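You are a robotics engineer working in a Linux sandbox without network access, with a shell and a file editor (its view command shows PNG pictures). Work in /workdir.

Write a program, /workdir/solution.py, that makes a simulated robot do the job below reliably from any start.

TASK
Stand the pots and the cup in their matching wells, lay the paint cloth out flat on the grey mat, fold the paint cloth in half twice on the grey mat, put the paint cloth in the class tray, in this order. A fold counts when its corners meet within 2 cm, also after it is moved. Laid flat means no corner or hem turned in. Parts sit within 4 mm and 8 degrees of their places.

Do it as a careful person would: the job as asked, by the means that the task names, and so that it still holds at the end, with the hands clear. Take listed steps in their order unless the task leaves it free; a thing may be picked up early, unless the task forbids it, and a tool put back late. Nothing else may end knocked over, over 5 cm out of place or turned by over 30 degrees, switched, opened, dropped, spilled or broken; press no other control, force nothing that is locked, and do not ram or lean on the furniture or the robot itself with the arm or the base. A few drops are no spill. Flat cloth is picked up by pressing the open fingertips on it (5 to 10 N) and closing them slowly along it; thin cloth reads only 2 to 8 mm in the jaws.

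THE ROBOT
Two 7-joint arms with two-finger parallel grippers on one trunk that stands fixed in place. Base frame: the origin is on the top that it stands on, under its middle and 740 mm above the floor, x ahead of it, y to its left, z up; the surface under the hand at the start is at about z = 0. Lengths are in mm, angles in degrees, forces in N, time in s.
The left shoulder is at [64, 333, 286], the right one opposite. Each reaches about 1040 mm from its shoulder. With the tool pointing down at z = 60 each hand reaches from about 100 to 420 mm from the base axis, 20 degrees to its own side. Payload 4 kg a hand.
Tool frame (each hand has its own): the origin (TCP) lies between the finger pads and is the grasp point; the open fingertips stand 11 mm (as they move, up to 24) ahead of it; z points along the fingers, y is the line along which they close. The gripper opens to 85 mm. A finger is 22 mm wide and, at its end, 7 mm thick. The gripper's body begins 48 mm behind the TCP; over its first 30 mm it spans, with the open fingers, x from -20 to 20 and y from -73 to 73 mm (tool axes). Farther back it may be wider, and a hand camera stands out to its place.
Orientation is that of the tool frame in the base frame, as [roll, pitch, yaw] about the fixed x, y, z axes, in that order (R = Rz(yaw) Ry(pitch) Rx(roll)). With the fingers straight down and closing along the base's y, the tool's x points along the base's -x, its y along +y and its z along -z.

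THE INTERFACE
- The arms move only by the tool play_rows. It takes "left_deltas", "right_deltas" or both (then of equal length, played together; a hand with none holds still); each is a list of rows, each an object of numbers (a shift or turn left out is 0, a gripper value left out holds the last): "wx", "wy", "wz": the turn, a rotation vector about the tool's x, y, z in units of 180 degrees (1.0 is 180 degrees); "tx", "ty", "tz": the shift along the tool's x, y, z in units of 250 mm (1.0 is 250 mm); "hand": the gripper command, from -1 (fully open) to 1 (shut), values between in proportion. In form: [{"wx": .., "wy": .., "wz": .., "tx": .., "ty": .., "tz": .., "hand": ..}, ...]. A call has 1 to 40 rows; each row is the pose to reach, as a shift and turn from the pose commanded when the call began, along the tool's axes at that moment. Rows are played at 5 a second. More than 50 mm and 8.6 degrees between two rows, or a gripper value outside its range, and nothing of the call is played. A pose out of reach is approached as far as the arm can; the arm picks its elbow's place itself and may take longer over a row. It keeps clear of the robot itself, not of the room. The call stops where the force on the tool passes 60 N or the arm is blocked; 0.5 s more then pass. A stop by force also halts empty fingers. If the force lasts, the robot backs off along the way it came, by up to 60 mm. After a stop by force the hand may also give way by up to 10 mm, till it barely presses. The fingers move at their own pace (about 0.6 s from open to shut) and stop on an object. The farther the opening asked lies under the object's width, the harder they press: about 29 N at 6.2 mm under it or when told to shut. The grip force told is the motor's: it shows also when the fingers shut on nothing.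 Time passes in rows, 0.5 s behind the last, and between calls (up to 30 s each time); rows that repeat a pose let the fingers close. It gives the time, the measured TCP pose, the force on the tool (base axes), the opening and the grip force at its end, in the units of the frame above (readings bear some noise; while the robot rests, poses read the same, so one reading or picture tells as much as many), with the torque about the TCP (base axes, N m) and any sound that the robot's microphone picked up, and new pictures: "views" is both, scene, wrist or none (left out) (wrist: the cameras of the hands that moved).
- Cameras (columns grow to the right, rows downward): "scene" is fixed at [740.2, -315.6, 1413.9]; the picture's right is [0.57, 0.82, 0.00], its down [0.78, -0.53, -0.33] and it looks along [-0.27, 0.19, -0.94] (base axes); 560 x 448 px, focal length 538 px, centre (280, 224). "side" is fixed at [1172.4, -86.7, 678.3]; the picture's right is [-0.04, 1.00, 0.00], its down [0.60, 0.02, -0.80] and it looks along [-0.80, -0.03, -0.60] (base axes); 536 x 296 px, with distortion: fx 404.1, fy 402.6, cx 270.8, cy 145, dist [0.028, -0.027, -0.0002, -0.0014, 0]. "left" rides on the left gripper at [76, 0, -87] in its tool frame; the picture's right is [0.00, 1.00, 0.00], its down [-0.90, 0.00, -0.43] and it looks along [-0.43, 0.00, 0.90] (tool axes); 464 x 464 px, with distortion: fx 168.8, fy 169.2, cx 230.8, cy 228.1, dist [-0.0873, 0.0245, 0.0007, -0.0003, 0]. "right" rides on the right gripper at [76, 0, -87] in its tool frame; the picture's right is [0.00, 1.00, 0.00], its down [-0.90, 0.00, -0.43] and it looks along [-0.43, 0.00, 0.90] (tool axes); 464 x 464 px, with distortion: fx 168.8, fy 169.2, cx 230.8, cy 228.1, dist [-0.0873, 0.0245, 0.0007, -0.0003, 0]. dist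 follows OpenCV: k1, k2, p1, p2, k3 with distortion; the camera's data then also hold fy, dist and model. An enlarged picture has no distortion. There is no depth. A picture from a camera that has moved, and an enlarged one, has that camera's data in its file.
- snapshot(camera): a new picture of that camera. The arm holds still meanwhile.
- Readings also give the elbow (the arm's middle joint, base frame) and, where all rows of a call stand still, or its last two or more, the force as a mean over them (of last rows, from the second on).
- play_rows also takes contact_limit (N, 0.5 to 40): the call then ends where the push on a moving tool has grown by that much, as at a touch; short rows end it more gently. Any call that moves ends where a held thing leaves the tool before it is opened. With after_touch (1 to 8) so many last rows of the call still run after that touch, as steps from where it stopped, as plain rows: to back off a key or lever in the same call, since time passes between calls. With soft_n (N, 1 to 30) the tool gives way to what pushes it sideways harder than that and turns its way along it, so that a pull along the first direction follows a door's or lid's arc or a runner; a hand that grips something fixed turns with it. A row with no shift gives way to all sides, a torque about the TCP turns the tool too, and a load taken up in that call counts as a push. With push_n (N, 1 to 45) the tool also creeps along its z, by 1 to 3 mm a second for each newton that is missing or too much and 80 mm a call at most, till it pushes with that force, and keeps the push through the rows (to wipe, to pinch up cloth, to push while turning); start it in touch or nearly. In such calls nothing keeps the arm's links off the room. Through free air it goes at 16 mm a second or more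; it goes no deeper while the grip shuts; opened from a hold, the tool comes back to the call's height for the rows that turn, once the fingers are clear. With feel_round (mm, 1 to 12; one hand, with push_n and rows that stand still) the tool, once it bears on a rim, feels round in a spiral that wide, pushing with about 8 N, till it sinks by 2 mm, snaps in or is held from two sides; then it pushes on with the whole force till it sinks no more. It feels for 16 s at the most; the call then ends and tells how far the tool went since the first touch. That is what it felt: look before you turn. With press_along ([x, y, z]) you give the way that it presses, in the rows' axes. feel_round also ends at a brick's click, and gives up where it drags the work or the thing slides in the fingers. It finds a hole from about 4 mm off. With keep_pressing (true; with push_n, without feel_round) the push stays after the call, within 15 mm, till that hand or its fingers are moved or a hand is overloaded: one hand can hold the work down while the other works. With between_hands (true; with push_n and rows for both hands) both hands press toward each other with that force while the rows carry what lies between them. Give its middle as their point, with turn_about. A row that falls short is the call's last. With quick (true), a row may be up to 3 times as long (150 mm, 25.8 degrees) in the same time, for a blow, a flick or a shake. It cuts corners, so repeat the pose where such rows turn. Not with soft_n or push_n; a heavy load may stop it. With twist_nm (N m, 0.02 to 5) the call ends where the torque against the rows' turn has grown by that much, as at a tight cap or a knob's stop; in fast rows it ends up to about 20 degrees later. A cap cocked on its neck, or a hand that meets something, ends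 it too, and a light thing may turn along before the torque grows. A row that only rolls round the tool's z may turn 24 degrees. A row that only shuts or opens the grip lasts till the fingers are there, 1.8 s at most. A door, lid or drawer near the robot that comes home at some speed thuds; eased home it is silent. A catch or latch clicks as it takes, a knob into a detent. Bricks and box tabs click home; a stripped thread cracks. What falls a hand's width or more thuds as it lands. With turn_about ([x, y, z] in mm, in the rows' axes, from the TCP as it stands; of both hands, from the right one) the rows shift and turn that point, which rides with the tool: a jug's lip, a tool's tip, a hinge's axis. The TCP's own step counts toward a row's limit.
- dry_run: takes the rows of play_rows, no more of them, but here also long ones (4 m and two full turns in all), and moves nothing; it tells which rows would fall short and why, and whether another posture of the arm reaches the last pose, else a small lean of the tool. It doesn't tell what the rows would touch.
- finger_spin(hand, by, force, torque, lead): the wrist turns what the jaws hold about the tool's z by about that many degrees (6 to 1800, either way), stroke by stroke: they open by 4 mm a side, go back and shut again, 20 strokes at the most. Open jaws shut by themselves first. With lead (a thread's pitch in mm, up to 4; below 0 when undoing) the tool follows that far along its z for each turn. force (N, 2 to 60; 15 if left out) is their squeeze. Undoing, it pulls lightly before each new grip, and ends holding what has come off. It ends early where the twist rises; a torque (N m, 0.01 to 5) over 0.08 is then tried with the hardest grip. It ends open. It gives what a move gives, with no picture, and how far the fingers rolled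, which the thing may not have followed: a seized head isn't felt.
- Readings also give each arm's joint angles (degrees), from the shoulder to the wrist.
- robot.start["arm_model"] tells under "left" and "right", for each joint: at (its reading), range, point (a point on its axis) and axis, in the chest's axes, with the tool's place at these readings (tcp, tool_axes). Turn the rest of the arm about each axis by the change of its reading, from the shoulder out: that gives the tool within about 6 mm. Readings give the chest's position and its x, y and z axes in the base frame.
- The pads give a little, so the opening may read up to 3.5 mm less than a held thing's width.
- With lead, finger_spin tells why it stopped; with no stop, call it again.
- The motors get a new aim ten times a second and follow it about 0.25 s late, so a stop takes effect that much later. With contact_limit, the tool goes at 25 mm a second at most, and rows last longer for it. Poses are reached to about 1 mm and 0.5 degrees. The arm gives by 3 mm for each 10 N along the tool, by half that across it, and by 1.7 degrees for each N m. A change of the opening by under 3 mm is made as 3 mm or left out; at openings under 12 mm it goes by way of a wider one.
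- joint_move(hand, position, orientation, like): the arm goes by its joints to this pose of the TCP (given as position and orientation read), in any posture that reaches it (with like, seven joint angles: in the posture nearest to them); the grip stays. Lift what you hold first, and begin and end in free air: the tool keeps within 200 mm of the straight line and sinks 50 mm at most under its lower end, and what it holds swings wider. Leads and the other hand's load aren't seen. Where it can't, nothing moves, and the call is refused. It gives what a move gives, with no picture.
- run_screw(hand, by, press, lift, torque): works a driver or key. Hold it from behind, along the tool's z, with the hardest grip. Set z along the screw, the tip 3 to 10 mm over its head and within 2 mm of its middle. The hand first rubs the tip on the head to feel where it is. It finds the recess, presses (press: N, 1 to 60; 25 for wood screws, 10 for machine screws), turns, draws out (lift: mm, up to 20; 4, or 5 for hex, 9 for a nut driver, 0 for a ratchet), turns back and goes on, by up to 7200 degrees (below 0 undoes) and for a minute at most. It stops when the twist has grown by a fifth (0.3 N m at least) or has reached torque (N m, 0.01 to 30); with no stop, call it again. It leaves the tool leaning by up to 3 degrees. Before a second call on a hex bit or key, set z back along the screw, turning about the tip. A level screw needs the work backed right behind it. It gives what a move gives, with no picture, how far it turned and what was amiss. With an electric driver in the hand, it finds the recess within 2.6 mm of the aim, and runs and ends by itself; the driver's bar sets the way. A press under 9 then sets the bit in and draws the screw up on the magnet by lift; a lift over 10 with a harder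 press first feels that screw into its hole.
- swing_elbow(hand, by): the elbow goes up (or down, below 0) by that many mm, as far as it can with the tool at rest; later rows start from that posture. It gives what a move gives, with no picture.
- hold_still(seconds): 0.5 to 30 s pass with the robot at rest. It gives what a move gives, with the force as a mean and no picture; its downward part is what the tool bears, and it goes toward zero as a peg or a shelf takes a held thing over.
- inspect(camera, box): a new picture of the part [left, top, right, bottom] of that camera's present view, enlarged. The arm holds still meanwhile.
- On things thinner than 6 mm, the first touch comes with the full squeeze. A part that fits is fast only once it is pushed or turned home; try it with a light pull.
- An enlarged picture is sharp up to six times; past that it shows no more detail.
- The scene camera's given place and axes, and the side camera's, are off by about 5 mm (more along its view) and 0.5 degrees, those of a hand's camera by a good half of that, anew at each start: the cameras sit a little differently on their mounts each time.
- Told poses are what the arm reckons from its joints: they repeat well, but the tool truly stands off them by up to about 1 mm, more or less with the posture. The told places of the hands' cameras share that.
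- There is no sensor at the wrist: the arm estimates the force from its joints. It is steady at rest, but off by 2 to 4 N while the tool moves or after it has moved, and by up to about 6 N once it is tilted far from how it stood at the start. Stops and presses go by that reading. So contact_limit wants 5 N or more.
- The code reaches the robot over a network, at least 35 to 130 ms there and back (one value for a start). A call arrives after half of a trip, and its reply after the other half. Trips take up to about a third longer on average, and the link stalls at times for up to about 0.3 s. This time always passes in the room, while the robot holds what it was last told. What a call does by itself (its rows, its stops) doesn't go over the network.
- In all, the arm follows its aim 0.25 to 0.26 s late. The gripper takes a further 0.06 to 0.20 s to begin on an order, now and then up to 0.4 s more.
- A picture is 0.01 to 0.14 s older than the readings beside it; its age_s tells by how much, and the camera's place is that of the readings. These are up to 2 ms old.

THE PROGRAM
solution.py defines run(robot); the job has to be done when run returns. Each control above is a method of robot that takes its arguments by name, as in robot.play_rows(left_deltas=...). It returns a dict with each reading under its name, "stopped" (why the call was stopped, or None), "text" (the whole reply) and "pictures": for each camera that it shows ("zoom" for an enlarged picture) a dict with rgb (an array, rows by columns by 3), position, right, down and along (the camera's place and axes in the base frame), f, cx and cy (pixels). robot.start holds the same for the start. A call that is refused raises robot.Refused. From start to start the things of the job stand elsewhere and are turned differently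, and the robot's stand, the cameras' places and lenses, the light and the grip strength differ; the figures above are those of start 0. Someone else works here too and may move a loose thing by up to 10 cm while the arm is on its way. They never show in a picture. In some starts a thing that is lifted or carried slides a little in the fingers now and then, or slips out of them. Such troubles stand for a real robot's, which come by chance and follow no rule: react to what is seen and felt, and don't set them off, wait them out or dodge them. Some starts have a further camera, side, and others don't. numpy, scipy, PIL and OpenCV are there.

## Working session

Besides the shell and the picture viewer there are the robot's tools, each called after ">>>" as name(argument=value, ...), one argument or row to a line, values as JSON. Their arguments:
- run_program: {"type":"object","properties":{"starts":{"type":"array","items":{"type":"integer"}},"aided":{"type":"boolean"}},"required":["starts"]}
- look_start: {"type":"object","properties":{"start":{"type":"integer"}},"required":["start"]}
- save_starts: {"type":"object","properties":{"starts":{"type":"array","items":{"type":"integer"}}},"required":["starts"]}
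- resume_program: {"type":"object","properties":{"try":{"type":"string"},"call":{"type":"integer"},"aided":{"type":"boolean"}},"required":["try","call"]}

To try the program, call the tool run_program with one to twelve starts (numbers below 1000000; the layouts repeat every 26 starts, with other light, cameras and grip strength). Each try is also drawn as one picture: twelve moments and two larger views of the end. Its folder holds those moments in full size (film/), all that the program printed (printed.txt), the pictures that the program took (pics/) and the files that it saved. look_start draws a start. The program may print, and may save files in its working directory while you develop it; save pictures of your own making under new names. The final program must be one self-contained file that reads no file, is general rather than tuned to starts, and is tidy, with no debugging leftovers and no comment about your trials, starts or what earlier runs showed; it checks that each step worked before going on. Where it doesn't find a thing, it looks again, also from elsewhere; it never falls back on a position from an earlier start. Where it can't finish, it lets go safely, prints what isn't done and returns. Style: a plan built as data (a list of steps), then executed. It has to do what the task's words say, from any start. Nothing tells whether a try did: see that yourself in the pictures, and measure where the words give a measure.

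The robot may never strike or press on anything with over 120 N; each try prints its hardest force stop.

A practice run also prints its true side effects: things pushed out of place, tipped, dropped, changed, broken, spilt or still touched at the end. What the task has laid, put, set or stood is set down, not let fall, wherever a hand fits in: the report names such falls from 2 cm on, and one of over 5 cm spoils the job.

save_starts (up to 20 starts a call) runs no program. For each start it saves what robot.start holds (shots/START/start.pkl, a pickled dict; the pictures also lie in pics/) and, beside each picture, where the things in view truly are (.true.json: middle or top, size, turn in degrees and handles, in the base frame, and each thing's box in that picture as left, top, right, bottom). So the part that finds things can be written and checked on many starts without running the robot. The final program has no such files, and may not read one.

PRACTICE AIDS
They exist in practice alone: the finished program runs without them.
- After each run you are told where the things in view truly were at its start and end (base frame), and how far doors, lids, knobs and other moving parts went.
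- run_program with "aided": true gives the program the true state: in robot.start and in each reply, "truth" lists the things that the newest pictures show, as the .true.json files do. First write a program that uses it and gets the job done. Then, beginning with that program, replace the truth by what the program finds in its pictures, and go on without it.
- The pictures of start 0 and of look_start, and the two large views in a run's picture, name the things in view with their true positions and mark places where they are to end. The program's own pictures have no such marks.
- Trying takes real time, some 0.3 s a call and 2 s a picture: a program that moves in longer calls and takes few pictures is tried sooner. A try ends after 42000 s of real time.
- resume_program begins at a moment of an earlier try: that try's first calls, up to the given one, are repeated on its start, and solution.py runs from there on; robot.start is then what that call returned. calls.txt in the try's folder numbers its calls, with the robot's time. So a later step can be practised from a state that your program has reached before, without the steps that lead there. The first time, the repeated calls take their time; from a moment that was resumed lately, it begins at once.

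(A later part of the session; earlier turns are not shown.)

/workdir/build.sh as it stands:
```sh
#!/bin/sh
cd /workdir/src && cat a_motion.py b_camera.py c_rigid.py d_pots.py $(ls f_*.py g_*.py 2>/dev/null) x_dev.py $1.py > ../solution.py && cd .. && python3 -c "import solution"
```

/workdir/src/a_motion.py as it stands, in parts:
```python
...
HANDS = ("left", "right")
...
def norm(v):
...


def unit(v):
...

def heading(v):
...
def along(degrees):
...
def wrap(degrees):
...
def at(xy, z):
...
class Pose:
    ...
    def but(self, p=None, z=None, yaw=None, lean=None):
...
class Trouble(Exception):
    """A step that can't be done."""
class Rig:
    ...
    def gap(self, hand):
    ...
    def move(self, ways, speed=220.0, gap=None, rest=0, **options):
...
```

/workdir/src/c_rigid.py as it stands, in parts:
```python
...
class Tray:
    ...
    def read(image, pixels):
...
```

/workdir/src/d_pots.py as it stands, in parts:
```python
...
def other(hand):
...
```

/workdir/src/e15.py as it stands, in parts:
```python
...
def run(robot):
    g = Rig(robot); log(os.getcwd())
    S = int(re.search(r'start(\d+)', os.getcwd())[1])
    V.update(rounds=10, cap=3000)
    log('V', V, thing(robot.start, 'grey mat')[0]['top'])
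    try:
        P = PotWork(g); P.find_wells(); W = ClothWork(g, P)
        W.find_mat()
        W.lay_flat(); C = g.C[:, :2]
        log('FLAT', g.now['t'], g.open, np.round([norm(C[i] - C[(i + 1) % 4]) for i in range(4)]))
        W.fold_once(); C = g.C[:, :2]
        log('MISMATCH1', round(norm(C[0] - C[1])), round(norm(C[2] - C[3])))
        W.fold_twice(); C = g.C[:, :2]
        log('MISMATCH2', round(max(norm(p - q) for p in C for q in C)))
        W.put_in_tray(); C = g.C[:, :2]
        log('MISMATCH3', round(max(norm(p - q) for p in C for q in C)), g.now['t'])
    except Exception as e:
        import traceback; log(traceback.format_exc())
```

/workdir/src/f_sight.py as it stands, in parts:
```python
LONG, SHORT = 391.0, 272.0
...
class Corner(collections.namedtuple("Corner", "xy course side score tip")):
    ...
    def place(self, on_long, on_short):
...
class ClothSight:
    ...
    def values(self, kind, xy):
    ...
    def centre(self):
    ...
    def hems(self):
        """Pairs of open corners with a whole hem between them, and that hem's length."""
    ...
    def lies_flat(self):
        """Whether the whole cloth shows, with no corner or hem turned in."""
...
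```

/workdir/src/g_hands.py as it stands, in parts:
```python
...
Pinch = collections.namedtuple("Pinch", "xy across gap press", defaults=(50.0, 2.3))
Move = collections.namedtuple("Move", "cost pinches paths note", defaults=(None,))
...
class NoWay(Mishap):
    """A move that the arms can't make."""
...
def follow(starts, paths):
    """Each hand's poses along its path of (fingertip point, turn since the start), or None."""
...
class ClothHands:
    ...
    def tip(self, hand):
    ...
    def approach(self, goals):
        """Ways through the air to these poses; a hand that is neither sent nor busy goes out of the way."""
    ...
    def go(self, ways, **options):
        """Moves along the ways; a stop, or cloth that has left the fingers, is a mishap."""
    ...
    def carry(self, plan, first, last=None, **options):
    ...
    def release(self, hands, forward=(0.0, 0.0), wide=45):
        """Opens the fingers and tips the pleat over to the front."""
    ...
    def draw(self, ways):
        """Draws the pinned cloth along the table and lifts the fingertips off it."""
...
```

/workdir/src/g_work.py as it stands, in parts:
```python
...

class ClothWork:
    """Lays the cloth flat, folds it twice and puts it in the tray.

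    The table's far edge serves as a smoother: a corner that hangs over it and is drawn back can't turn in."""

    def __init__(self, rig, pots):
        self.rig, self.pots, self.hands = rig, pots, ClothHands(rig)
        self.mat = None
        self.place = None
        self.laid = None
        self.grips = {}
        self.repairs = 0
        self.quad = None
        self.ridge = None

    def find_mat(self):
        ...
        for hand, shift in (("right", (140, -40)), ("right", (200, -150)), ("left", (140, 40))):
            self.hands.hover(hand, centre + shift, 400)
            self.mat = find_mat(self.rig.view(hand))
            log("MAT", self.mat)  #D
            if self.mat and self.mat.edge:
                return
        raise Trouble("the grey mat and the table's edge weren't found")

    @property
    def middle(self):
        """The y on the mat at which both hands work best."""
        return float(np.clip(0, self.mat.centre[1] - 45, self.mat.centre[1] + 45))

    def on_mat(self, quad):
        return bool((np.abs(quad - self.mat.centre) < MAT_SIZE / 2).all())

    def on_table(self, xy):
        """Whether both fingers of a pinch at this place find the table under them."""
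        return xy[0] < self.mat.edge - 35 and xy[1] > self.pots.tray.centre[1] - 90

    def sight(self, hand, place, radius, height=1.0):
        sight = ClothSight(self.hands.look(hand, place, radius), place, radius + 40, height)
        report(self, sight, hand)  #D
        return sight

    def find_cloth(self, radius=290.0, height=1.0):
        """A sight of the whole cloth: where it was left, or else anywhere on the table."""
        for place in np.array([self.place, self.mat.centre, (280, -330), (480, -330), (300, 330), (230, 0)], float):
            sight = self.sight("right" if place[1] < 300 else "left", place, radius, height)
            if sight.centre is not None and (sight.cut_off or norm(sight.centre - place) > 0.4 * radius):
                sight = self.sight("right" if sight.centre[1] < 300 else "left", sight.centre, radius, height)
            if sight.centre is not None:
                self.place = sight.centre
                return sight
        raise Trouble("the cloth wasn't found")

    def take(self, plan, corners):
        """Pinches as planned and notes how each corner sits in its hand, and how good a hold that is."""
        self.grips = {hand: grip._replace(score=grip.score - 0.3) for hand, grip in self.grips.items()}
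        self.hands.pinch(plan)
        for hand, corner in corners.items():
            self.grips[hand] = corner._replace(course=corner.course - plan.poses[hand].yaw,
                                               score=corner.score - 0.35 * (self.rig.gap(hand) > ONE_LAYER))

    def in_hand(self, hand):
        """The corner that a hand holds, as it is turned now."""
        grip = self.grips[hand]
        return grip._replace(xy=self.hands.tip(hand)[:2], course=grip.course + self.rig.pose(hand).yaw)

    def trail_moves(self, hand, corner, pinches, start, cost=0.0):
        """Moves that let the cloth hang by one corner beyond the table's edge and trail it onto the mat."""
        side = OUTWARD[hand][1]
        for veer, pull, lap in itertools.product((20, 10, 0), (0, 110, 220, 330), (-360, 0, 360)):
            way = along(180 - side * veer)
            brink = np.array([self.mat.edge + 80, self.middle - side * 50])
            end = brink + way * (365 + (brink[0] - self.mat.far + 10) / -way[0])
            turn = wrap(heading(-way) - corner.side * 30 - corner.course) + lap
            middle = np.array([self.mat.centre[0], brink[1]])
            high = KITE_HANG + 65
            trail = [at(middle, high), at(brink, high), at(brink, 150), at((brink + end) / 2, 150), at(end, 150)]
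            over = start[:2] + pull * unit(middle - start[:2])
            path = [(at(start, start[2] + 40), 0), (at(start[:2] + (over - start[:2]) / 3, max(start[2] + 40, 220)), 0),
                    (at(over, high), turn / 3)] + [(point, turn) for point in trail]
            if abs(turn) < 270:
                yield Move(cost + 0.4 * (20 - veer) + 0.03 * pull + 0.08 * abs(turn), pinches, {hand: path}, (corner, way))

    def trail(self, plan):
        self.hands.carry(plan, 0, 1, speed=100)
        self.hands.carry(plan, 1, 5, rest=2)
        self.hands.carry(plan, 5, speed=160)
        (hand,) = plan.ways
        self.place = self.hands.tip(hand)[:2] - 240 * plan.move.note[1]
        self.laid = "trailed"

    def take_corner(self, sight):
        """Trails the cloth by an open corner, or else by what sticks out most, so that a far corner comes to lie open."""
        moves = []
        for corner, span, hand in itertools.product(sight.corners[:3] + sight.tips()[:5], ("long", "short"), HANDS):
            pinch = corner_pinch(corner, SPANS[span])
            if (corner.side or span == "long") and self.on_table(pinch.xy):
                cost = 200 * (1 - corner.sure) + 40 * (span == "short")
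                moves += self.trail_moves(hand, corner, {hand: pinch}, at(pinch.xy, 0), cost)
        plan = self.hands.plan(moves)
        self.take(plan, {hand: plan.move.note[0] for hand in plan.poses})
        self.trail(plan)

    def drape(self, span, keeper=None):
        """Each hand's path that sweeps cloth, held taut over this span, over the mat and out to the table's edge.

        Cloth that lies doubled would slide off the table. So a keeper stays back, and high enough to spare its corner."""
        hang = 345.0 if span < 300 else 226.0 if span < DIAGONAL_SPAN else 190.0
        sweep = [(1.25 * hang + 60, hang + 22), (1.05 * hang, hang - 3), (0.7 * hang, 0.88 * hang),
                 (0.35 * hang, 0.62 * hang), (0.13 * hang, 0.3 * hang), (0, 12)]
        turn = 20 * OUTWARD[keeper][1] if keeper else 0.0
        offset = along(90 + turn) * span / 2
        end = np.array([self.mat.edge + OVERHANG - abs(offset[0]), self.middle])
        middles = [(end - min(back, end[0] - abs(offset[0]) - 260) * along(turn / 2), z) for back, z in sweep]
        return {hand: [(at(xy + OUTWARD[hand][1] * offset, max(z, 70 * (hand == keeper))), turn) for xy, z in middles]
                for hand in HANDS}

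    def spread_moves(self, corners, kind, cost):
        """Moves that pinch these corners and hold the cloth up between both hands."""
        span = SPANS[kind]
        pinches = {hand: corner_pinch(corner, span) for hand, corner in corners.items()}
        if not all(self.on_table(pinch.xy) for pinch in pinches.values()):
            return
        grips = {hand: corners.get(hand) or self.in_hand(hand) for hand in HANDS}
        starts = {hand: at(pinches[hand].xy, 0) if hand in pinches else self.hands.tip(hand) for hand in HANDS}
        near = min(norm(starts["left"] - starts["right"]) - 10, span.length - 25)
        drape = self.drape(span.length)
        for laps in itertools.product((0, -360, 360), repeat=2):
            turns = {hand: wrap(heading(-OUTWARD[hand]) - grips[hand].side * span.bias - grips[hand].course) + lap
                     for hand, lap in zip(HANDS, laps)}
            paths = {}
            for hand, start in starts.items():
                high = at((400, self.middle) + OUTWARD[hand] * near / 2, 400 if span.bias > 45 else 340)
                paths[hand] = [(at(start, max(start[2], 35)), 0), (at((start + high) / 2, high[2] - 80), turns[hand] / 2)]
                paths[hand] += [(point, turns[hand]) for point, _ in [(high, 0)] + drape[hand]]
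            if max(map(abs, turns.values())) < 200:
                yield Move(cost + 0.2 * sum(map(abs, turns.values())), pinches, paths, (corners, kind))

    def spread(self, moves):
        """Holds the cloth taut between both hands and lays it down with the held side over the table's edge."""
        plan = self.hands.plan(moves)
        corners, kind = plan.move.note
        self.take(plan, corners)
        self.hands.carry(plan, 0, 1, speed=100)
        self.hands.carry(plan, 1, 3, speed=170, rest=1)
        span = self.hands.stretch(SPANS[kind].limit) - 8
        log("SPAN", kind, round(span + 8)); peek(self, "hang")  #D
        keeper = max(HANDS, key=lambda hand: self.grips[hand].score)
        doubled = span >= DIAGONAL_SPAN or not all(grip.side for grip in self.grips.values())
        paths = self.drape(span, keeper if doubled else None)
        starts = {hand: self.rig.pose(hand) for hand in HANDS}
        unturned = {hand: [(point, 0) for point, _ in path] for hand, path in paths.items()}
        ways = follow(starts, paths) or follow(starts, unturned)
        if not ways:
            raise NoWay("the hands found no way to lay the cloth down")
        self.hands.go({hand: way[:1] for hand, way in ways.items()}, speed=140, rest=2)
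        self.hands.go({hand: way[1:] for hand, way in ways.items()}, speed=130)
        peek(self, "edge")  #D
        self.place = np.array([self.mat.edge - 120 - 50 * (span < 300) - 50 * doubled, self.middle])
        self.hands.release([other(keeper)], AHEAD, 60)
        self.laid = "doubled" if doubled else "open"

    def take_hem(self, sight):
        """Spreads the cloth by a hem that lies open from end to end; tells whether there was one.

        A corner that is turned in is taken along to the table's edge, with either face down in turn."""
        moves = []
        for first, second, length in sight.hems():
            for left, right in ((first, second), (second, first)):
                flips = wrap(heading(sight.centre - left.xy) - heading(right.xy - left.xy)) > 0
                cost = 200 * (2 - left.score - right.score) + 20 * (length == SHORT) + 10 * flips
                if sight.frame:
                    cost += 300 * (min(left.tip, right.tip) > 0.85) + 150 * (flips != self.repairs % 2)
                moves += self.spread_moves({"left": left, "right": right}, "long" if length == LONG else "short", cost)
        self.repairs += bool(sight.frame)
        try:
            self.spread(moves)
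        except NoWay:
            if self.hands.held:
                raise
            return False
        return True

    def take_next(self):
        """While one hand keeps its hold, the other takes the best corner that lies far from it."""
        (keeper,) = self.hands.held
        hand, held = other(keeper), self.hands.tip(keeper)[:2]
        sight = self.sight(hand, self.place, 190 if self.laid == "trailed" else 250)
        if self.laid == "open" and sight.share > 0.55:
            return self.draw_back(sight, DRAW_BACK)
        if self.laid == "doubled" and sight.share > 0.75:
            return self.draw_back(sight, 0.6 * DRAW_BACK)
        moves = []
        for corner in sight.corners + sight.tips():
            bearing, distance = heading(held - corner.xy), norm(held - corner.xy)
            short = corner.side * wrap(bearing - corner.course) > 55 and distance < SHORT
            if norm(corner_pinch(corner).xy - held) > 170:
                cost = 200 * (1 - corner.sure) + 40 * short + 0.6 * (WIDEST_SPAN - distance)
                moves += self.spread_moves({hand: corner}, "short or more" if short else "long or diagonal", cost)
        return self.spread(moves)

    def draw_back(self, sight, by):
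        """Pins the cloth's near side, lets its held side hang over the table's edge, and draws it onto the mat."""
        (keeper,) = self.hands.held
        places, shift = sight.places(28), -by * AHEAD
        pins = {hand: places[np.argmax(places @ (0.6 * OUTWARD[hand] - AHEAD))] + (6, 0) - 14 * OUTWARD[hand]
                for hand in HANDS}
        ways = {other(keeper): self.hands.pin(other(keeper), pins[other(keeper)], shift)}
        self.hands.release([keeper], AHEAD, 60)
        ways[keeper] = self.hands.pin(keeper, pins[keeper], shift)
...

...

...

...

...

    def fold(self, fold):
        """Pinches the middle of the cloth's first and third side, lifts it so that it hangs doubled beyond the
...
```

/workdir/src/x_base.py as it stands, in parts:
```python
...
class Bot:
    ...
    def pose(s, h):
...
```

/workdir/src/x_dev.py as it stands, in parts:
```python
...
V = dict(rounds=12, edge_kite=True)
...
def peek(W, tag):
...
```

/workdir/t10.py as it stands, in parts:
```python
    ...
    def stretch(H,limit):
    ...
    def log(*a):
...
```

```bash
cd /workdir && cp src/g_work.py src/old_work027.txt && python3 - <<'EOF'
import re
s = open('src/g_work.py').read()
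head_old = s[:s.index('class ClothWork:')]
head_new = '''

HEM_INSET, FLAP, PLEAT = 15.0, 19.0, 22.0
OVERHANG, MAT_MARGIN = 10.0, 28.0
OUTWARD = {"left": np.array([0.0, 1.0]), "right": np.array([0.0, -1.0])}
AHEAD = np.array([1.0, 0.0])
KITE_HANG, WIDEST_SPAN = 425.0, 440.0
ONE_LAYER = 3.0
NARROW_BITE, WIDE_BITE = 40.0, 50.0

Span = collections.namedtuple("Span", "bias length limit")
SPANS = {"long": Span(0.0, LONG - 2 * HEM_INSET, LONG - 5), "short": Span(90.0, SHORT - 2 * HEM_INSET, SHORT - 5),
         "long or diagonal": Span(10.0, 360.0, WIDEST_SPAN), "short or more": Span(90.0, 250.0, WIDEST_SPAN)}
Fold = collections.namedtuple("Fold", "width length insets gap press")
FIRST_FOLD = Fold(LONG, SHORT, (14, 14), 50.0, 2.3)
SECOND_FOLD = Fold(SHORT, LONG / 2, (16, 14), 50.0, 3.5)


def corner_pinch(corner, span, gap):
    """A pinch at a corner that makes a pleat along one of its hems and keeps off its very tip."""
    inset = FLAP + gap / 2
    if not corner.side:
        return Pinch(corner.place(inset + 4, 0), corner.course, gap)
    if span.bias < 45:
        return Pinch(corner.place(HEM_INSET, inset), corner.course + 90, gap)
    return Pinch(corner.place(inset, HEM_INSET), corner.course, gap)


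'''
s = s.replace(head_old, head_new)
a = s.index('    def take(self, plan, corners):')
b = s.index('    def fold(self, fold):')
mid = '''    @property
    def bite(self):
        """A narrow pinch takes the top layer alone; a wide one is surer to take something."""
        return WIDE_BITE if self.missed else NARROW_BITE

    def doubt(self, corner):
        """What speaks against pinching at a corner."""
        return 200 * (1 - corner.sure) + 70 * sum(norm(corner.xy - xy) < 30 for xy in self.missed[1:])

    def take(self, plan, corners):
        """Pinches as planned and notes how each corner sits in its hand, and how good a hold that is."""
        self.missed += [corner.xy for corner in corners.values()]
        self.hands.pinch(plan)
        self.missed, self.laid = [], None
        self.grips = {hand: grip._replace(score=grip.score - 0.15) for hand, grip in self.grips.items()}
        for hand, corner in corners.items():
            self.grips[hand] = corner._replace(course=corner.course - plan.poses[hand].yaw,
                                               score=corner.score - 0.3 * (self.rig.gap(hand) > ONE_LAYER))

    def in_hand(self, hand):
        """The corner that a hand holds, as it is turned now."""
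        grip = self.grips[hand]
        return grip._replace(xy=self.hands.tip(hand)[:2], course=grip.course + self.rig.pose(hand).yaw)

    @property
    def keeper(self):
        """The hand with the better hold."""
        return max(self.hands.held, key=lambda hand: self.grips[hand].score)

    def trail_moves(self, hand, corner, pinches, start, cost=0.0):
        """Moves that let the cloth hang by one corner beyond the table's edge and trail it onto the mat."""
        side = OUTWARD[hand][1]
        twists = (0,) if pinches else (0, 50, -50, 100, -100, 160, -160)
        for veer, pull, lap, twist in itertools.product((20, 10, 0), (0, 110, 220, 330), (-360, 0, 360), twists):
            way = along(180 - side * veer)
            brink = np.array([self.mat.edge + 80, self.middle - side * 50])
            end = brink + way * (375 + (brink[0] - self.mat.far + 10) / -way[0])
            turn = wrap(heading(-way) - corner.side * 30 - corner.course) + lap + twist
            middle = np.array([self.mat.centre[0], brink[1]])
            high = KITE_HANG + 65
            trail = [at(middle, high), at(brink, high), at(brink, 150), at((brink + end) / 2, 150), at(end, 150)]
            over = start[:2] + pull * unit(middle - start[:2])
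            path = [(at(start, start[2] + 40), 0), (at(start[:2] + (over - start[:2]) / 3, max(start[2] + 40, 220)), 0),
                    (at(over, high), turn / 3)] + [(point, turn) for point in trail]
            if abs(turn) < 270:
                effort = 0.4 * (20 - veer) + 0.03 * pull + 0.08 * abs(turn) + 0.5 * abs(twist)
                yield Move(cost + effort, pinches, {hand: path}, (corner, way))

    def trail(self, plan):
        self.hands.carry(plan, 0, 1, speed=100)
        self.hands.carry(plan, 1, 5, rest=2)
        self.hands.carry(plan, 5, speed=160)
        (hand,) = plan.ways
        self.place = self.hands.tip(hand)[:2] - 240 * plan.move.note[1]
        self.laid = "trailed"

    def take_corner(self, sight):
        """Trails the cloth by an open corner, or else by what sticks out most, so that a far corner comes to lie open."""
        moves = []
        for corner, span, hand in itertools.product(sight.corners[:3] + sight.tips()[:5], ("long", "short"), HANDS):
            pinch = corner_pinch(corner, SPANS[span], self.bite)
            if (corner.side or span == "long") and self.on_table(pinch.xy):
                cost = self.doubt(corner) + 40 * (span == "short")
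                moves += self.trail_moves(hand, corner, {hand: pinch}, at(pinch.xy, 0), cost)
        plan = self.hands.plan(moves)
        self.take(plan, {hand: plan.move.note[0] for hand in plan.poses})
        self.trail(plan)

    def trail_again(self):
        """Lets the cloth hang from the better hold alone and trails it onto the mat."""
        keeper = self.keeper
        if other(keeper) in self.hands.held:
            self.hands.release([other(keeper)])
        self.hands.go(self.hands.approach({}))
        self.trail(self.hands.plan(self.trail_moves(keeper, self.in_hand(keeper), {}, self.hands.tip(keeper))))

    def drape(self, span, end, low=12.0):
        """Each hand's points that sweep cloth, held taut over this span, over the mat as far as x = end."""
        hang = 345.0 if span < 300 else 226.0 if span < 390 else 200.0
        sweep = [(1.25 * hang + 60, hang + 22), (1.05 * hang, hang - 3), (0.7 * hang, 0.88 * hang),
                 (0.35 * hang, 0.62 * hang), (0.13 * hang, 0.3 * hang), (0, low)]
        return {hand: [at((max(end - back, 260), self.middle) + OUTWARD[hand] * span / 2, z) for back, z in sweep]
                for hand in HANDS}

    def spread_moves(self, corners, kind, gap, cost):
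        """Moves that pinch these corners and hold the cloth up between both hands."""
        span = SPANS[kind]
        pinches = {hand: corner_pinch(corner, span, gap) for hand, corner in corners.items()}
        if not all(self.on_table(pinch.xy) for pinch in pinches.values()):
            return
        grips = {hand: corners.get(hand) or self.in_hand(hand) for hand in HANDS}
        starts = {hand: at(pinches[hand].xy, 0) if hand in pinches else self.hands.tip(hand) for hand in HANDS}
        near = min(norm(starts["left"] - starts["right"]) - 10, span.length - 25)
        drape = self.drape(span.length, self.mat.edge + OVERHANG)
        twists = [(0,) if hand in pinches and grips[hand].side else (0, 35, -35, 70, -70) for hand in HANDS]
        for laps, twist in itertools.product(itertools.product((0, -360, 360), repeat=2), itertools.product(*twists)):
            turns = {hand: wrap(heading(-OUTWARD[hand]) - grips[hand].side * span.bias - grips[hand].course) + lap + by
                     for hand, lap, by in zip(HANDS, laps, twist)}
            if max(map(abs, turns.values())) < 200:
                paths = {}
                for hand, start in starts.items():
                    high = at((400, self.middle) + OUTWARD[hand] * near / 2, 400 if span.bias > 45 else 340)
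                    paths[hand] = [(at(start, max(start[2], 35)), 0), (at((start + high) / 2, high[2] - 80), turns[hand] / 2)]
                    paths[hand] += [(point, turns[hand]) for point in [high] + drape[hand]]
                effort = 0.2 * sum(map(abs, turns.values())) + 1.5 * sum(map(abs, twist))
                yield Move(cost + effort, pinches, paths, (corners, kind))

    def spread(self, moves):
        """Holds the cloth taut between both hands and lays it down; the hand with the better hold keeps it.

        A hem is laid over the table's edge. Anything else would slide off there, and is laid on the mat."""
        plan = self.hands.plan(moves)
        corners, kind = plan.move.note
        self.take(plan, corners)
        self.hands.carry(plan, 0, 1, speed=100)
        self.hands.carry(plan, 1, 3, speed=170, rest=1)
        span = self.hands.stretch(SPANS[kind].limit) - 8
        log("SPAN", kind, round(span + 8), {h: round(self.grips[h].score, 2) for h in HANDS}); peek(self, "hang")  #D
        hem = all(self.grips[hand].side for hand in HANDS) and min(abs(span + 24 - side) for side in (LONG, SHORT)) < 13
        if not hem and span < 300:
            return self.trail_again()
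        end = self.mat.edge + OVERHANG if hem else self.mat.far - 45
        paths = {hand: [(point, 0) for point in points] for hand, points in self.drape(span, end, 12 if hem else 35).items()}
        ways = follow({hand: self.rig.pose(hand) for hand in HANDS}, paths)
        if not ways:
            raise NoWay("the hands found no way to lay the cloth down")
        self.hands.go({hand: way[:1] for hand, way in ways.items()}, speed=140, rest=2)
        self.hands.go({hand: way[1:] for hand, way in ways.items()}, speed=130)
        peek(self, "edge")  #D
        self.depth = LONG if span < 300 else SHORT
        self.place = np.array([end - self.depth / 2 + 25, self.middle])
        self.dropped = self.hands.tip(other(self.keeper))[:2]
        self.hands.release([other(self.keeper)], AHEAD, 60)
        self.laid = "over the edge" if hem else "on the mat"

    def take_hem(self, sight):
        """Spreads the cloth by a hem that lies open from end to end; tells whether there was one.

        A corner that is turned in is taken along to the table's edge, with either face down in turn."""
        moves = []
        for first, second, length in sight.hems():
            for left, right in ((first, second), (second, first)):
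                flips = wrap(heading(sight.centre - left.xy) - heading(right.xy - left.xy)) > 0
                cost = 200 * (2 - left.score - right.score) + 20 * (length == SHORT) + 10 * flips
                if sight.frame:
                    cost += 300 * (min(left.tip, right.tip) > 0.85) + 150 * (flips != self.repairs % 2)
                kind = "long" if length == LONG else "short"
                moves += self.spread_moves({"left": left, "right": right}, kind, WIDE_BITE, cost)
        self.repairs += bool(sight.frame)
        try:
            self.spread(moves)
        except NoWay:
            if self.hands.held:
                raise
            return False
        return True

    def take_next(self):
        """While one hand keeps its hold, the other takes the far corner of a trail, or a side corner of a spread."""
        keeper, trailed = self.keeper, self.laid == "trailed"
        hand, held = other(keeper), self.hands.tip(keeper)[:2]
        sight = self.sight(hand, self.place, 190 if trailed else 250)
        if self.laid == "over the edge" and sight.share > 0.6:
            return self.draw_back(sight)
        if self.laid == "on the mat" and sight.share > 0.78:
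            return self.hands.release([keeper], AHEAD, 60)
        corners = [corner for corner in sight.corners + sight.tips() if corner.xy[0] < self.mat.edge - 12]
        farthest = max((norm(held - corner.xy) for corner in corners), default=0)
        moves = []
        for corner in corners:
            bearing, distance = heading(held - corner.xy), norm(held - corner.xy)
            short = not trailed and corner.side * wrap(bearing - corner.course) > 55 and distance < SHORT
            if trailed:
                cost = 4 * max(farthest - distance - 25, 0)
            else:
                cost = 40 * short + 3 * max(140 - norm(corner.xy - self.dropped), 0) + 0.2 * (farthest - distance)
            if norm(corner_pinch(corner, SPANS["long"], self.bite).xy - held) > 160:
                kind = "short or more" if short else "long or diagonal"
                moves += self.spread_moves({hand: corner}, kind, self.bite, cost + self.doubt(corner))
        return self.spread(moves)

    def draw_back(self, sight):
        """Pins the cloth's near side, lets its held side hang over the table's edge, and draws it onto the mat."""
        keeper, places, ways = self.keeper, sight.places(28), {}
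        near = self.mat.far - MAT_MARGIN - self.depth
        for hand in (other(keeper), keeper):
            pin = places[np.argmax(places @ (0.6 * OUTWARD[hand] - AHEAD))] + (6, 0) - 14 * OUTWARD[hand]
            if hand == keeper:
                self.hands.release([keeper], AHEAD, 60)
            ways[hand] = self.hands.pin(hand, pin, min(near + 34 - pin[0], -90) * AHEAD)
        peek(self, "over")  #D
        self.hands.draw(ways)
        self.place = np.array([near + self.depth / 2, sight.centre[1]])

    def free_idle_hands(self):
        """Lifts the hands that hold nothing off the table."""
        self.hands.held = {hand for hand in self.hands.held if self.rig.gap(hand) > 0.35}
        self.hands.pinning.clear()
        low = [hand for hand in HANDS if hand not in self.hands.held and self.hands.tip(hand)[2] < 60]
        if low:
            self.hands.release(low)

    def let_go(self):
        """Sets down on the mat whatever the hands still hold."""
        self.free_idle_hands()
        tips = {hand: self.hands.tip(hand) for hand in self.hands.held}
        if tips:
            aside = self.hands.approach({})
            if aside:
                self.rig.move(aside)
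            middle = np.mean(list(tips.values()), axis=0)
            self.place = np.array([self.mat.centre[0] + 20, self.middle])
            high = KITE_HANG if len(tips) == 1 else 260
            stages = [at(middle, max(middle[2], high)), at(self.place + (90, 0), high), at(self.place - (110, 0), 15)]
            ways = follow({hand: self.rig.pose(hand) for hand in tips},
                          {hand: [(stage + at(tip - middle, 0), 0) for stage in stages] for hand, tip in tips.items()})
            self.rig.move(ways or {hand: self.rig.pose(hand).but(z=60) for hand in tips}, speed=150)
            self.hands.release(list(tips))

    def lay_flat(self):
        """Works the cloth from hold to hold till it is seen to lie flat on the mat."""
        mishaps = 0
        for _ in range(V["rounds"]):
            try:
                if not self.hands.held:
                    sight = self.find_cloth()
                    self.quad = np.array([corner.xy for corner in sight.frame])
                    if sight.lies_flat() and self.on_mat(self.quad):
                        return
                    if not self.take_hem(sight):
                        self.take_corner(sight)
                    mishaps = 0
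                elif self.laid:
                    self.take_next()
                    mishaps = 0
                else:
                    self.trail_again()
            except Mishap as mishap:
                log("MISHAP", mishap)  #D
                self.free_idle_hands()
                mishaps += 1
                if mishaps > 1 or isinstance(mishap, NoWay):
                    self.laid = None
                if mishaps > 2:
                    self.let_go()
                    mishaps = 0
        raise Trouble("the cloth wouldn't lie flat")

'''
s = s[:a] + mid + s[b:]
s = s.replace("""        self.laid = None
        self.grips = {}
""", """        self.laid = None
        self.depth = SHORT
        self.dropped = None
        self.missed = []
        self.grips = {}
""")
open('src/g_work.py', 'w').write(s)
EOF
./build.sh e15 && cat t10.py | head -70
```

```text
import sys; sys.path.insert(0,'/workdir')
import re, solution as S, numpy as np, dev, time, os, fake, cv2, inspect
def render(mat,xy,course,side,poly):
    G=S.Grid((-100,-800),(1000,800),1.0); im=np.zeros(G.x.shape+(3,),np.float32); im[:]=(166,136,97); im[G.x>mat[0]+288]=(160,128,107)
    im[(abs(G.x-mat[0])<250)&(abs(G.y-mat[1])<270)]=(125,135,143)
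    d=np.stack([G.x-xy[0],G.y-xy[1]],-1); a=d@S.along(course); b=d@S.along(course+90*side)
    M=np.zeros((300,420),np.uint8); cv2.fillPoly(M,[np.array(poly,np.int32)],1)
    ins=(a>=0)&(b>=0)&(a<391)&(b<272); ins[ins]=M[b[ins].astype(int),a[ins].astype(int)]>0
    im[ins]=(222,217,192); e=np.minimum(a,391-a); im[ins&((abs(e-26)<3.5)|(abs(e-41.5)<3.5))]=(205,98,82)
    return S.View(dict(rgb=im,position=(-100,-800,1e6),right=(0,1,0),down=(1,0,0),along=(0,0,-1),f=1e6,cx=0.5,cy=0.5))
rng=np.random.default_rng(1)
for i in map(int,sys.argv[1:]):
    os.makedirs(f'/tmp/x_start{i}',exist_ok=True); os.chdir(f'/tmp/x_start{i}')
    R=fake.Fake(i,S); T=dev.true(i); mat=np.array(T['grey']['top'])[:2]; R.start['truth']=[T['grey']]; R.st['truth']=[T['paint']]; R.snapshot=lambda **k:{'truth':[T['paint']]}
    st={'n':0}
    def zoom(g,hand,place,radius):
        fs=[x.function for x in inspect.stack()]; f=[x for x in inspect.stack() if x.function in('take_next','lay_flat','fold_once','fold_twice','put_in_tray')][0]; W=f.frame.f_locals.get('self'); f=f.function
        R_=lambda *a: render(mat,*a)
        if f=='lay_flat' and W.place[1]<-250: return R_(np.array(T['paint']['own_corners'][3][:2]),-52+rng.normal()*8,-1,[(0,0),(200,0),(200,200),(0,150)])
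        if f=='lay_flat':
            st['flat']=st.get('flat',0)+1; k=st['flat']
            if k==1: return R_(np.array([W.mat.far-28,W.middle+195]),-90,-1,[[(20,0),(391,0),(391,272),(0,272),(0,20)],[(0,0),(391,0),(391,252),(371,272),(0,272)]][i%2])
            if st['span']<300: return R_(np.array([W.mat.far-28,W.middle+136]),180,1,[(0,0),(391,0),(391,272),(0,272)])
            return R_(np.array([W.mat.far-28,W.middle+195]),-90,-1,[(0,0),(391,0),(391,272),(0,272)])
        if f=='take_next':
            (h,)=W.hands.held; t=W.hands.tip(h)[:2]; st['n']+=1; s=S.OUTWARD[h][1]
            if W.laid=='trailed': w=S.unit(W.place-t); return R_(t+w*365,S.heading(-w)+35+rng.normal()*15,-1,[(0,0),(150,0),(240,170),(0,130)])
            if st['n']==2: c=np.array([t[0]-85,W.middle-s*145]); return R_(c,S.heading(t-c),-s,[(0,0),(300,0),(0,200)])
            if st['span']<300: return R_(np.array([W.mat.edge-297,W.middle+136]),0,-1,[(0,0),(297,0),(297,272),(0,272)])
            return R_(np.array([W.mat.edge-178,W.middle+195]),-90,1,[(0,0),(391,0),(391,178),(0,178)])
        if f=='fold_once': return R_(W.place+(97,-136),180,-1,[(0,0),(195,0),(195,272),(0,272)])
        return R_(W.place+(68,-97),90,1,[(0,0),(195,0),(195,120),(0,120)])
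    def stretch(H,limit):
        st['span']=415 if st['n']==1 else 255 if limit<300 else 372
        b=H.tip('left')-H.tip('right'); step=S.unit(b)*(st['span']-S.norm(b))/2
        H.rig.move({h:H.rig.pose(h).shifted(s*step) for h,s in zip(S.HANDS,(1,-1))}); return st['span']
    S.ClothHands.stretch=stretch
    S.Rig.zoom=zoom
    S.Rig.view=lambda g,c: render(mat,(0,0),0,1,[(0,0),(1,0),(1,1)])
    def wells(P): P.cloth=np.array([T['paint']['centre']]); P.tray=S.Tray(T['tray']['centre'][:2],0,[v.paint for v in S.POTS]); P.stood=set(S.POTS+[S.CUP])
    S.PotWork.find_wells=wells
    S.PotWork.check_tray=lambda P:None
    def log(*a):
        if not str(a[0]).startswith(('     .','   dry','       !','PINCH','SPAN','MISM','PEEK','SIGHT','/tmp','V','   sides','MAT','FOLD','TRAY')): print(*[re.sub(r'\(\{?.*Corner.*\)\)?,? ?','',str(x))[:200] for x in a])
    S.log=log
    print('=====',i,mat); t=time.time(); S.run(R); print(round(time.time()-t))
```

```bash
cd /workdir && python3 - <<'EOF'
s = open('src/g_work.py').read()
a = s.index('        self.missed += [corner.xy')
b = s.index('    def in_hand(self, hand):')
s = s[:a] + '''        for hand, corner in corners.items():
            self.grips[hand] = corner._replace(course=corner.course - plan.poses[hand].yaw)
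            self.missed.append(corner.xy)
        self.hands.pinch(plan)
        self.missed, self.laid = [], None
        for hand in self.hands.held:
            flaw = 0.3 * (self.rig.gap(hand) > ONE_LAYER) if hand in corners else 0.15
            self.grips[hand] = self.grips[hand]._replace(score=self.grips[hand].score - flaw)

''' + s[b:]
open('src/g_work.py', 'w').write(s)
t = open('t10.py').read()
t = t.replace("c=np.array([t[0]-85,W.middle-s*145])", "c=np.array([t[0]-200,W.middle-s*85])").replace("W.mat.edge-297,W.middle+136]),0,-1,[(0,0),(297,0),(297,272),(0,272)]", "W.mat.edge-322,W.middle+136]),0,-1,[(0,0),(322,0),(322,272),(0,272)]").replace("W.mat.edge-178,W.middle+195]),-90,1,[(0,0),(391,0),(391,178),(0,178)]", "W.mat.edge-203,W.middle+195]),-90,1,[(0,0),(391,0),(391,203),(0,203)]")
open('t10.py', 'w').write(t)
EOF
sed -i 's/V.update(rounds=10, cap=3000)/V.update(rounds=16, cap=3600)/' src/e15.py
./build.sh e15 && timeout 500 python3 t10.py 5 2 25 22 2>&1 | cut -c1-150 | tail -70
```

```text
===== 5 [410. 170.]
  plan 33 24 13  {'left': (130, [-0.0, 0.0])}
  plan 6 60 43  {'right': (217, [-5.0, -4.0])}
  plan 6 28 18  {'left': (124, [-0.0, 0.0])}
  plan 10 91 56  {'left': (180, [-0.0, 0.0]), 'right': (180, [-0.0, 0.0])}
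FLAT 154.8 0.29 [105. 164. 204. 173.]
  plan 4 11 0 None {'right': (270, [0.0, -0.0]), 'left': (270, [0.0, -0.0])}
  plan 4 110 18 None {'right': (180, [-12.0, -0.0]), 'left': (180, [12.0, 0.0])}
  plan 4 82 0 None {'right': (90, [-0.0, -12.0]), 'left': (90, [0.0, 12.0])}
9
===== 2 [410. 220.]
   !! out of reach right [ 432. -330.  318.] 360 [-0.  0.] -5 [ -0.   9.   0.  95.   0.  76. 180.]
  plan 52 24 8  {'left': (131, [-0.0, 0.0])}
  plan 11 110 33  {'right': (176, [-30.0, 2.0])}
  plan 6 30 18  {'left': (124, [-0.0, 0.0])}
  plan 6 13 0  {'left': (90, [0.0, 0.0]), 'right': (270, [-0.0, -0.0])}
FLAT 150.6 0.29 [122. 181. 223. 154.]
  plan 4 46 18 None {'right': (180, [-0.0, -0.0]), 'left': (180, [-0.0, -0.0])}
  plan 3 111 18 None {'right': (180, [-12.0, -0.0]), 'left': (180, [12.0, 0.0])}
  plan 4 82 0 None {'right': (90, [-0.0, -12.0]), 'left': (90, [0.0, 12.0])}
10
===== 25 [360. 120.]
  plan 45 25 16  {'left': (135, [-0.0, 0.0])}
  plan 6 46 42  {'right': (212, [-0.0, -0.0])}
  plan 6 21 18  {'left': (124, [-0.0, 0.0])}
  plan 10 85 56  {'left': (180, [-0.0, 0.0]), 'right': (180, [-0.0, 0.0])}
FLAT 152.8 0.26 [121. 172. 187. 147.]
  plan 4 8 0 None {'right': (270, [0.0, -0.0]), 'left': (270, [0.0, -0.0])}
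  plan 4 103 18 None {'left': (180, [-12.0, -0.0]), 'right': (180, [6.0, 0.0])}
  plan 4 90 0 None {'left': (90, [0.0, 12.0]), 'right': (90, [-0.0, -12.0])}
9
===== 22 [360.  20.]
  plan 21 52 9  {'right': (123, [13.0, -20.0])}
  plan 6 22 17  {'left': (66, [0.0, 0.0])}
  plan 6 21 19  {'right': (236, [-0.0, -0.0])}
  plan 6 7 0  {'left': (90, [0.0, 0.0]), 'right': (270, [-0.0, -0.0])}
FLAT 147.6 0.28 [114. 134. 217. 154.]
  plan 4 43 18 None {'left': (180, [-0.0, -0.0]), 'right': (180, [-0.0, -0.0])}
  plan 4 108 18 None {'left': (180, [-12.0, -0.0]), 'right': (180, [12.0, 0.0])}
  plan 4 135 0 None {'left': (90, [0.0, 12.0]), 'right': (90, [-0.0, -12.0])}
10
```

>>> run_program(
  starts=[5,2,25,22,8,13],
  aided=true,
)

```text
start 5: the program ran to its end; ended at 421 s after 173 calls; force stops 0; side effects: none; picture: runs/028_start5/film.png
truly, at the start (base frame, mm): white class paint pot middle [204.0, -192.0, 22.0], turned 88.0 degrees; yellow class paint pot middle [373.0, -123.0, 22.0], turned 57.0 degrees; red class paint pot middle [487.0, -133.0, 22.0], turned -114.0 degrees; blue class paint pot middle [69.0, -111.0, 22.0], turned 149.0 degrees; black class paint pot middle [287.0, -138.0, 22.0], turned -106.0 degrees; green rinsing cup middle [651.0, -127.0, 30.0], turned -101.0 degrees; paint cloth middle [243.0, -375.0, 22.0], its own corners [[257.0, -385.0, 1.0], [166.0, -437.0, 1.0], [328.0, -409.0, 1.0], [273.0, -213.0, 2.0]], 29% lying open; grey mat top [410.0, 170.0, 0.0], turned -90.0 degrees; class tray top [522.0, -312.0, 6.0], turned -90.0 degrees; class tray middle [495.0, -312.0, 10.0], turned -90.0 degrees
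truly, at the end (base frame, mm): white class paint pot middle [204.0, -192.0, 22.0], turned 88.0 degrees; yellow class paint pot middle [373.0, -123.0, 22.0], turned 57.0 degrees; red class paint pot middle [487.0, -133.0, 22.0], turned -114.0 degrees; blue class paint pot middle [69.0, -111.0, 22.0], turned 149.0 degrees; black class paint pot middle [287.0, -138.0, 22.0], turned -106.0 degrees; green rinsing cup middle [651.0, -127.0, 30.0], turned -101.0 degrees; paint cloth middle [650.0, 248.0, -5.0], its own corners [[677.0, 289.0, -171.0], [611.0, 279.0, 2.0], [514.0, 197.0, 1.0], [691.0, 222.0, 1.0]], 18% lying open; grey mat top [410.0, 170.0, 0.0], turned -90.0 degrees; class tray top [522.0, -312.0, 6.0], turned -90.0 degrees; class tray middle [495.0, -312.0, 10.0], turned -90.0 degrees

start 2: the program ran to its end; ended at 347 s after 125 calls; force stops 0; side effects: none; picture: runs/028_start2/film.png
truly, at the start (base frame, mm): white class paint pot middle [363.0, -70.0, 22.0], turned -87.0 degrees; yellow class paint pot middle [197.0, -161.0, 22.0], turned -43.0 degrees; red class paint pot middle [608.0, -68.0, 22.0], turned -25.0 degrees; blue class paint pot middle [234.0, -65.0, 22.0], turned -83.0 degrees; black class paint pot middle [296.0, -84.0, 22.0], turned -132.0 degrees; green rinsing cup middle [521.0, -66.0, 30.0], turned -178.0 degrees; paint cloth middle [229.0, -322.0, 22.0], its own corners [[240.0, -328.0, 1.0], [128.0, -376.0, 2.0], [305.0, -412.0, 1.0], [307.0, -189.0, 1.0]], 29% lying open; grey mat top [410.0, 220.0, 0.0], turned -90.0 degrees; class tray top [522.0, -262.0, 6.0], turned -90.0 degrees; class tray middle [495.0, -262.0, 10.0], turned -90.0 degrees
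truly, at the end (base frame, mm): white class paint pot middle [363.0, -70.0, 22.0], turned -87.0 degrees; yellow class paint pot middle [197.0, -161.0, 22.0], turned -43.0 degrees; red class paint pot middle [608.0, -68.0, 22.0], turned -25.0 degrees; blue class paint pot middle [234.0, -65.0, 22.0], turned -83.0 degrees; black class paint pot middle [296.0, -84.0, 22.0], turned -132.0 degrees; green rinsing cup middle [521.0, -66.0, 30.0], turned -178.0 degrees; paint cloth middle [538.0, -264.0, 10.0], its own corners [[608.0, -175.0, 8.0], [606.0, -178.0, 7.0], [586.0, -159.0, 15.0], [608.0, -174.0, 10.0]], 28% lying open; grey mat top [410.0, 220.0, 0.0], turned -90.0 degrees; class tray top [522.0, -262.0, 6.0], turned -90.0 degrees; class tray middle [495.0, -262.0, 10.0], turned -90.0 degrees; teal t-shirt middle [275.0, 613.0, 31.0], its own corners (two of the hem, then the upper outer ends) [[197.0, 606.0, 1.0], [269.0, 616.0, 1.0], [325.0, 512.0, 1.0], [221.0, 688.0, 1.0]], the middle of its top edge [359.0, 589.0, 5.0], 20% lying open; folded teal t-shirt middle [531.0, 605.0, 31.0], turned -89.0 degrees; folded teal t-shirt middle [530.0, 597.0, 10.0], turned -91.0 degrees

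start 25: the program ran to its end; ended at 262 s after 98 calls; force stops 0; side effects: none; picture: runs/028_start25/film.png
truly, at the start (base frame, mm): white class paint pot middle [21.0, -197.0, 22.0], turned 125.0 degrees; yellow class paint pot middle [68.0, -52.0, 22.0], turned 20.0 degrees; red class paint pot middle [557.0, -180.0, 22.0], turned 42.0 degrees; blue class paint pot middle [106.0, -170.0, 22.0], turned 109.0 degrees; black class paint pot middle [307.0, -207.0, 22.0], turned -84.0 degrees; green rinsing cup middle [382.0, -164.0, 30.0], turned 55.0 degrees; paint cloth middle [182.0, -384.0, 24.0], its own corners [[195.0, -380.0, 1.0], [97.0, -451.0, 3.0], [266.0, -420.0, 1.0], [229.0, -237.0, 1.0]], 26% lying open; grey mat top [360.0, 120.0, 0.0], turned -90.0 degrees; class tray top [472.0, -362.0, 6.0], turned -90.0 degrees; class tray middle [445.0, -362.0, 10.0], turned -90.0 degrees
truly, at the end (base frame, mm): white class paint pot middle [21.0, -197.0, 22.0], turned 125.0 degrees; yellow class paint pot middle [68.0, -52.0, 22.0], turned 20.0 degrees; red class paint pot middle [557.0, -180.0, 22.0], turned 42.0 degrees; blue class paint pot middle [106.0, -170.0, 22.0], turned 109.0 degrees; black class paint pot middle [306.0, -207.0, 22.0], turned -84.0 degrees; green rinsing cup middle [382.0, -164.0, 30.0], turned 55.0 degrees; paint cloth middle [497.0, -340.0, 18.0], its own corners [[600.0, -332.0, 6.0], [555.0, -449.0, 9.0], [551.0, -447.0, 7.0], [592.0, -307.0, 19.0]], 28% lying open; grey mat top [360.0, 120.0, 0.0], turned -90.0 degrees; class tray top [472.0, -362.0, 6.0], turned -90.0 degrees; class tray middle [445.0, -362.0, 10.0], turned -90.0 degrees; folded teal t-shirt middle [481.0, 505.0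, 31.0], turned -89.0 degrees; folded teal t-shirt middle [480.0, 497.0, 10.0], turned -91.0 degrees; teal t-shirt middle [225.0, 513.0, 31.0], its own corners (two of the hem, then the upper outer ends) [[147.0, 506.0, 1.0], [219.0, 516.0, 1.0], [275.0, 412.0, 1.0], [171.0, 588.0, 1.0]], the middle of its top edge [309.0, 489.0, 5.0], 20% lying open

start 22: the program ran to its end; ended at 89 s after 171 calls; force stops 0; side effects: none; picture: runs/028_start22/film.png
truly, at the start (base frame, mm): white class paint pot middle [277.0, -277.0, 22.0], turned -157.0 degrees; yellow class paint pot middle [139.0, -286.0, 22.0], turned 29.0 degrees; red class paint pot middle [361.0, -266.0, 22.0], turned -36.0 degrees; blue class paint pot middle [-9.0, -161.0, 22.0], turned -63.0 degrees; black class paint pot middle [589.0, -275.0, 22.0], turned -3.0 degrees; green rinsing cup middle [479.0, -290.0, 30.0], turned -130.0 degrees; paint cloth middle [208.0, -515.0, 21.0], its own corners [[230.0, -519.0, 1.0], [141.0, -590.0, 1.0], [275.0, -579.0, 1.0], [237.0, -365.0, 1.0]], 28% lying open; grey mat top [360.0, 20.0, 0.0], turned -90.0 degrees; class tray top [472.0, -462.0, 6.0], turned -90.0 degrees; class tray middle [445.0, -462.0, 10.0], turned -90.0 degrees
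truly, at the end (base frame, mm): white class paint pot middle [277.0, -277.0, 22.0], turned -157.0 degrees; yellow class paint pot middle [139.0, -286.0, 22.0], turned 29.0 degrees; red class paint pot middle [361.0, -266.0, 22.0], turned -36.0 degrees; blue class paint pot middle [-9.0, -161.0, 22.0], turned -63.0 degrees; black class paint pot middle [589.0, -275.0, 22.0], turned -3.0 degrees; green rinsing cup middle [479.0, -290.0, 30.0], turned -130.0 degrees; paint cloth middle [208.0, -515.0, 21.0], its own corners [[230.0, -519.0, 1.0], [141.0, -590.0, 1.0], [275.0, -579.0, 1.0], [237.0, -365.0, 1.0]], 28% lying open; grey mat top [360.0, 20.0, 0.0], turned -90.0 degrees; class tray top [472.0, -462.0, 6.0], turned -90.0 degrees; folded teal t-shirt middle [481.0, 405.0, 31.0], turned -89.0 degrees; folded teal t-shirt middle [480.0, 397.0, 10.0], turned -91.0 degrees; teal t-shirt middle [224.0, 413.0, 31.0], its own corners (two of the hem, then the upper outer ends) [[147.0, 406.0, 1.0], [219.0, 416.0, 1.0], [275.0, 312.0, 1.0], [170.0, 488.0, 1.0]], the middle of its top edge [309.0, 389.0, 5.0], 20% lying open; class tray middle [445.0, -462.0, 10.0], turned -90.0 degrees

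start 8: the program ran to its end; ended at 418 s after 155 calls; force stops 0; side effects: paint cloth is still touched; picture: runs/028_start8/film.png
truly, at the start (base frame, mm): white class paint pot middle [358.0, -126.0, 22.0], turned -65.0 degrees; yellow class paint pot middle [181.0, -221.0, 22.0], turned -147.0 degrees; red class paint pot middle [432.0, -144.0, 22.0], turned -127.0 degrees; blue class paint pot middle [281.0, -115.0, 22.0], turned 45.0 degrees; black class paint pot middle [583.0, -137.0, 22.0], turned 12.0 degrees; green rinsing cup middle [520.0, -132.0, 30.0], turned -80.0 degrees; paint cloth middle [249.0, -365.0, 23.0], its own corners [[258.0, -368.0, 1.0], [164.0, -434.0, 4.0], [336.0, -397.0, 1.0], [287.0, -205.0, 1.0]], 27% lying open; grey mat top [410.0, 170.0, 0.0], turned -90.0 degrees; class tray top [522.0, -312.0, 6.0], turned -90.0 degrees; class tray middle [495.0, -312.0, 10.0], turned -90.0 degrees
truly, at the end (base frame, mm): white class paint pot middle [358.0, -126.0, 22.0], turned -65.0 degrees; yellow class paint pot middle [181.0, -221.0, 22.0], turned -147.0 degrees; red class paint pot middle [432.0, -144.0, 22.0], turned -127.0 degrees; blue class paint pot middle [281.0, -115.0, 22.0], turned 45.0 degrees; black class paint pot middle [583.0, -137.0, 22.0], turned 12.0 degrees; green rinsing cup middle [520.0, -132.0, 30.0], turned -80.0 degrees; paint cloth middle [608.0, 123.0, 11.0], its own corners [[471.0, 211.0, 2.0], [626.0, -89.0, 1.0], [574.0, -2.0, 1.0], [590.0, 327.0, 44.0]], 41% lying open; grey mat top [410.0, 170.0, 0.0], turned -90.0 degrees; class tray top [522.0, -312.0, 6.0], turned -90.0 degrees; folded teal t-shirt middle [530.0, 547.0, 10.0], turned -91.0 degrees; folded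 teal t-shirt middle [531.0, 555.0, 31.0], turned -89.0 degrees; teal t-shirt middle [275.0, 563.0, 31.0], its own corners (two of the hem, then the upper outer ends) [[197.0, 556.0, 1.0], [269.0, 566.0, 1.0], [325.0, 462.0, 1.0], [221.0, 638.0, 1.0]], the middle of its top edge [359.0, 539.0, 5.0], 20% lying open

start 13: the program ran to its end; ended at 287 s after 103 calls; force stops 0; side effects: none; picture: runs/028_start13/film.png
truly, at the start (base frame, mm): white class paint pot middle [305.0, -159.0, 22.0], turned -113.0 degrees; yellow class paint pot middle [204.0, -222.0, 22.0], turned -140.0 degrees; red class paint pot middle [371.0, -145.0, 22.0], turned -104.0 degrees; blue class paint pot middle [84.0, 64.0, 22.0], turned -81.0 degrees; black class paint pot middle [90.0, -58.0, 22.0], turned -130.0 degrees; green rinsing cup middle [543.0, -123.0, 30.0], turned 70.0 degrees; paint cloth middle [273.0, -345.0, 19.0], its own corners [[287.0, -344.0, 1.0], [193.0, -434.0, 4.0], [363.0, -382.0, 1.0], [282.0, -192.0, 1.0]], 28% lying open; grey mat top [410.0, 170.0, 0.0], turned -90.0 degrees; class tray top [522.0, -312.0, 6.0], turned -90.0 degrees; class tray middle [495.0, -312.0, 10.0], turned -90.0 degrees
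truly, at the end (base frame, mm): white class paint pot middle [305.0, -159.0, 22.0], turned -113.0 degrees; yellow class paint pot middle [204.0, -221.0, 22.0], turned -138.0 degrees; red class paint pot middle [371.0, -145.0, 22.0], turned -104.0 degrees; blue class paint pot middle [84.0, 64.0, 22.0], turned -81.0 degrees; black class paint pot middle [90.0, -58.0, 22.0], turned -130.0 degrees; green rinsing cup middle [543.0, -123.0, 30.0], turned 70.0 degrees; paint cloth middle [546.0, -288.0, 17.0], its own corners [[654.0, -239.0, 1.0], [604.0, -403.0, 8.0], [600.0, -402.0, 7.0], [577.0, -248.0, 7.0]], 29% lying open; grey mat top [410.0, 170.0, 0.0], turned -90.0 degrees; class tray top [522.0, -312.0, 6.0], turned -90.0 degrees; class tray middle [495.0, -312.0, 10.0], turned -90.0 degrees; teal t-shirt middle [274.0, 563.0, 31.0], its own corners (two of the hem, then the upper outer ends) [[197.0, 556.0, 1.0], [269.0, 566.0, 1.0], [325.0, 462.0, 1.0], [220.0, 638.0, 1.0]], the middle of its top edge [359.0, 539.0, 5.0], 20% lying open; folded teal t-shirt middle [531.0, 555.0, 31.0], turned -89.0 degrees; folded teal t-shirt middle [530.0, 547.0, 10.0], turned -91.0 degrees
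```

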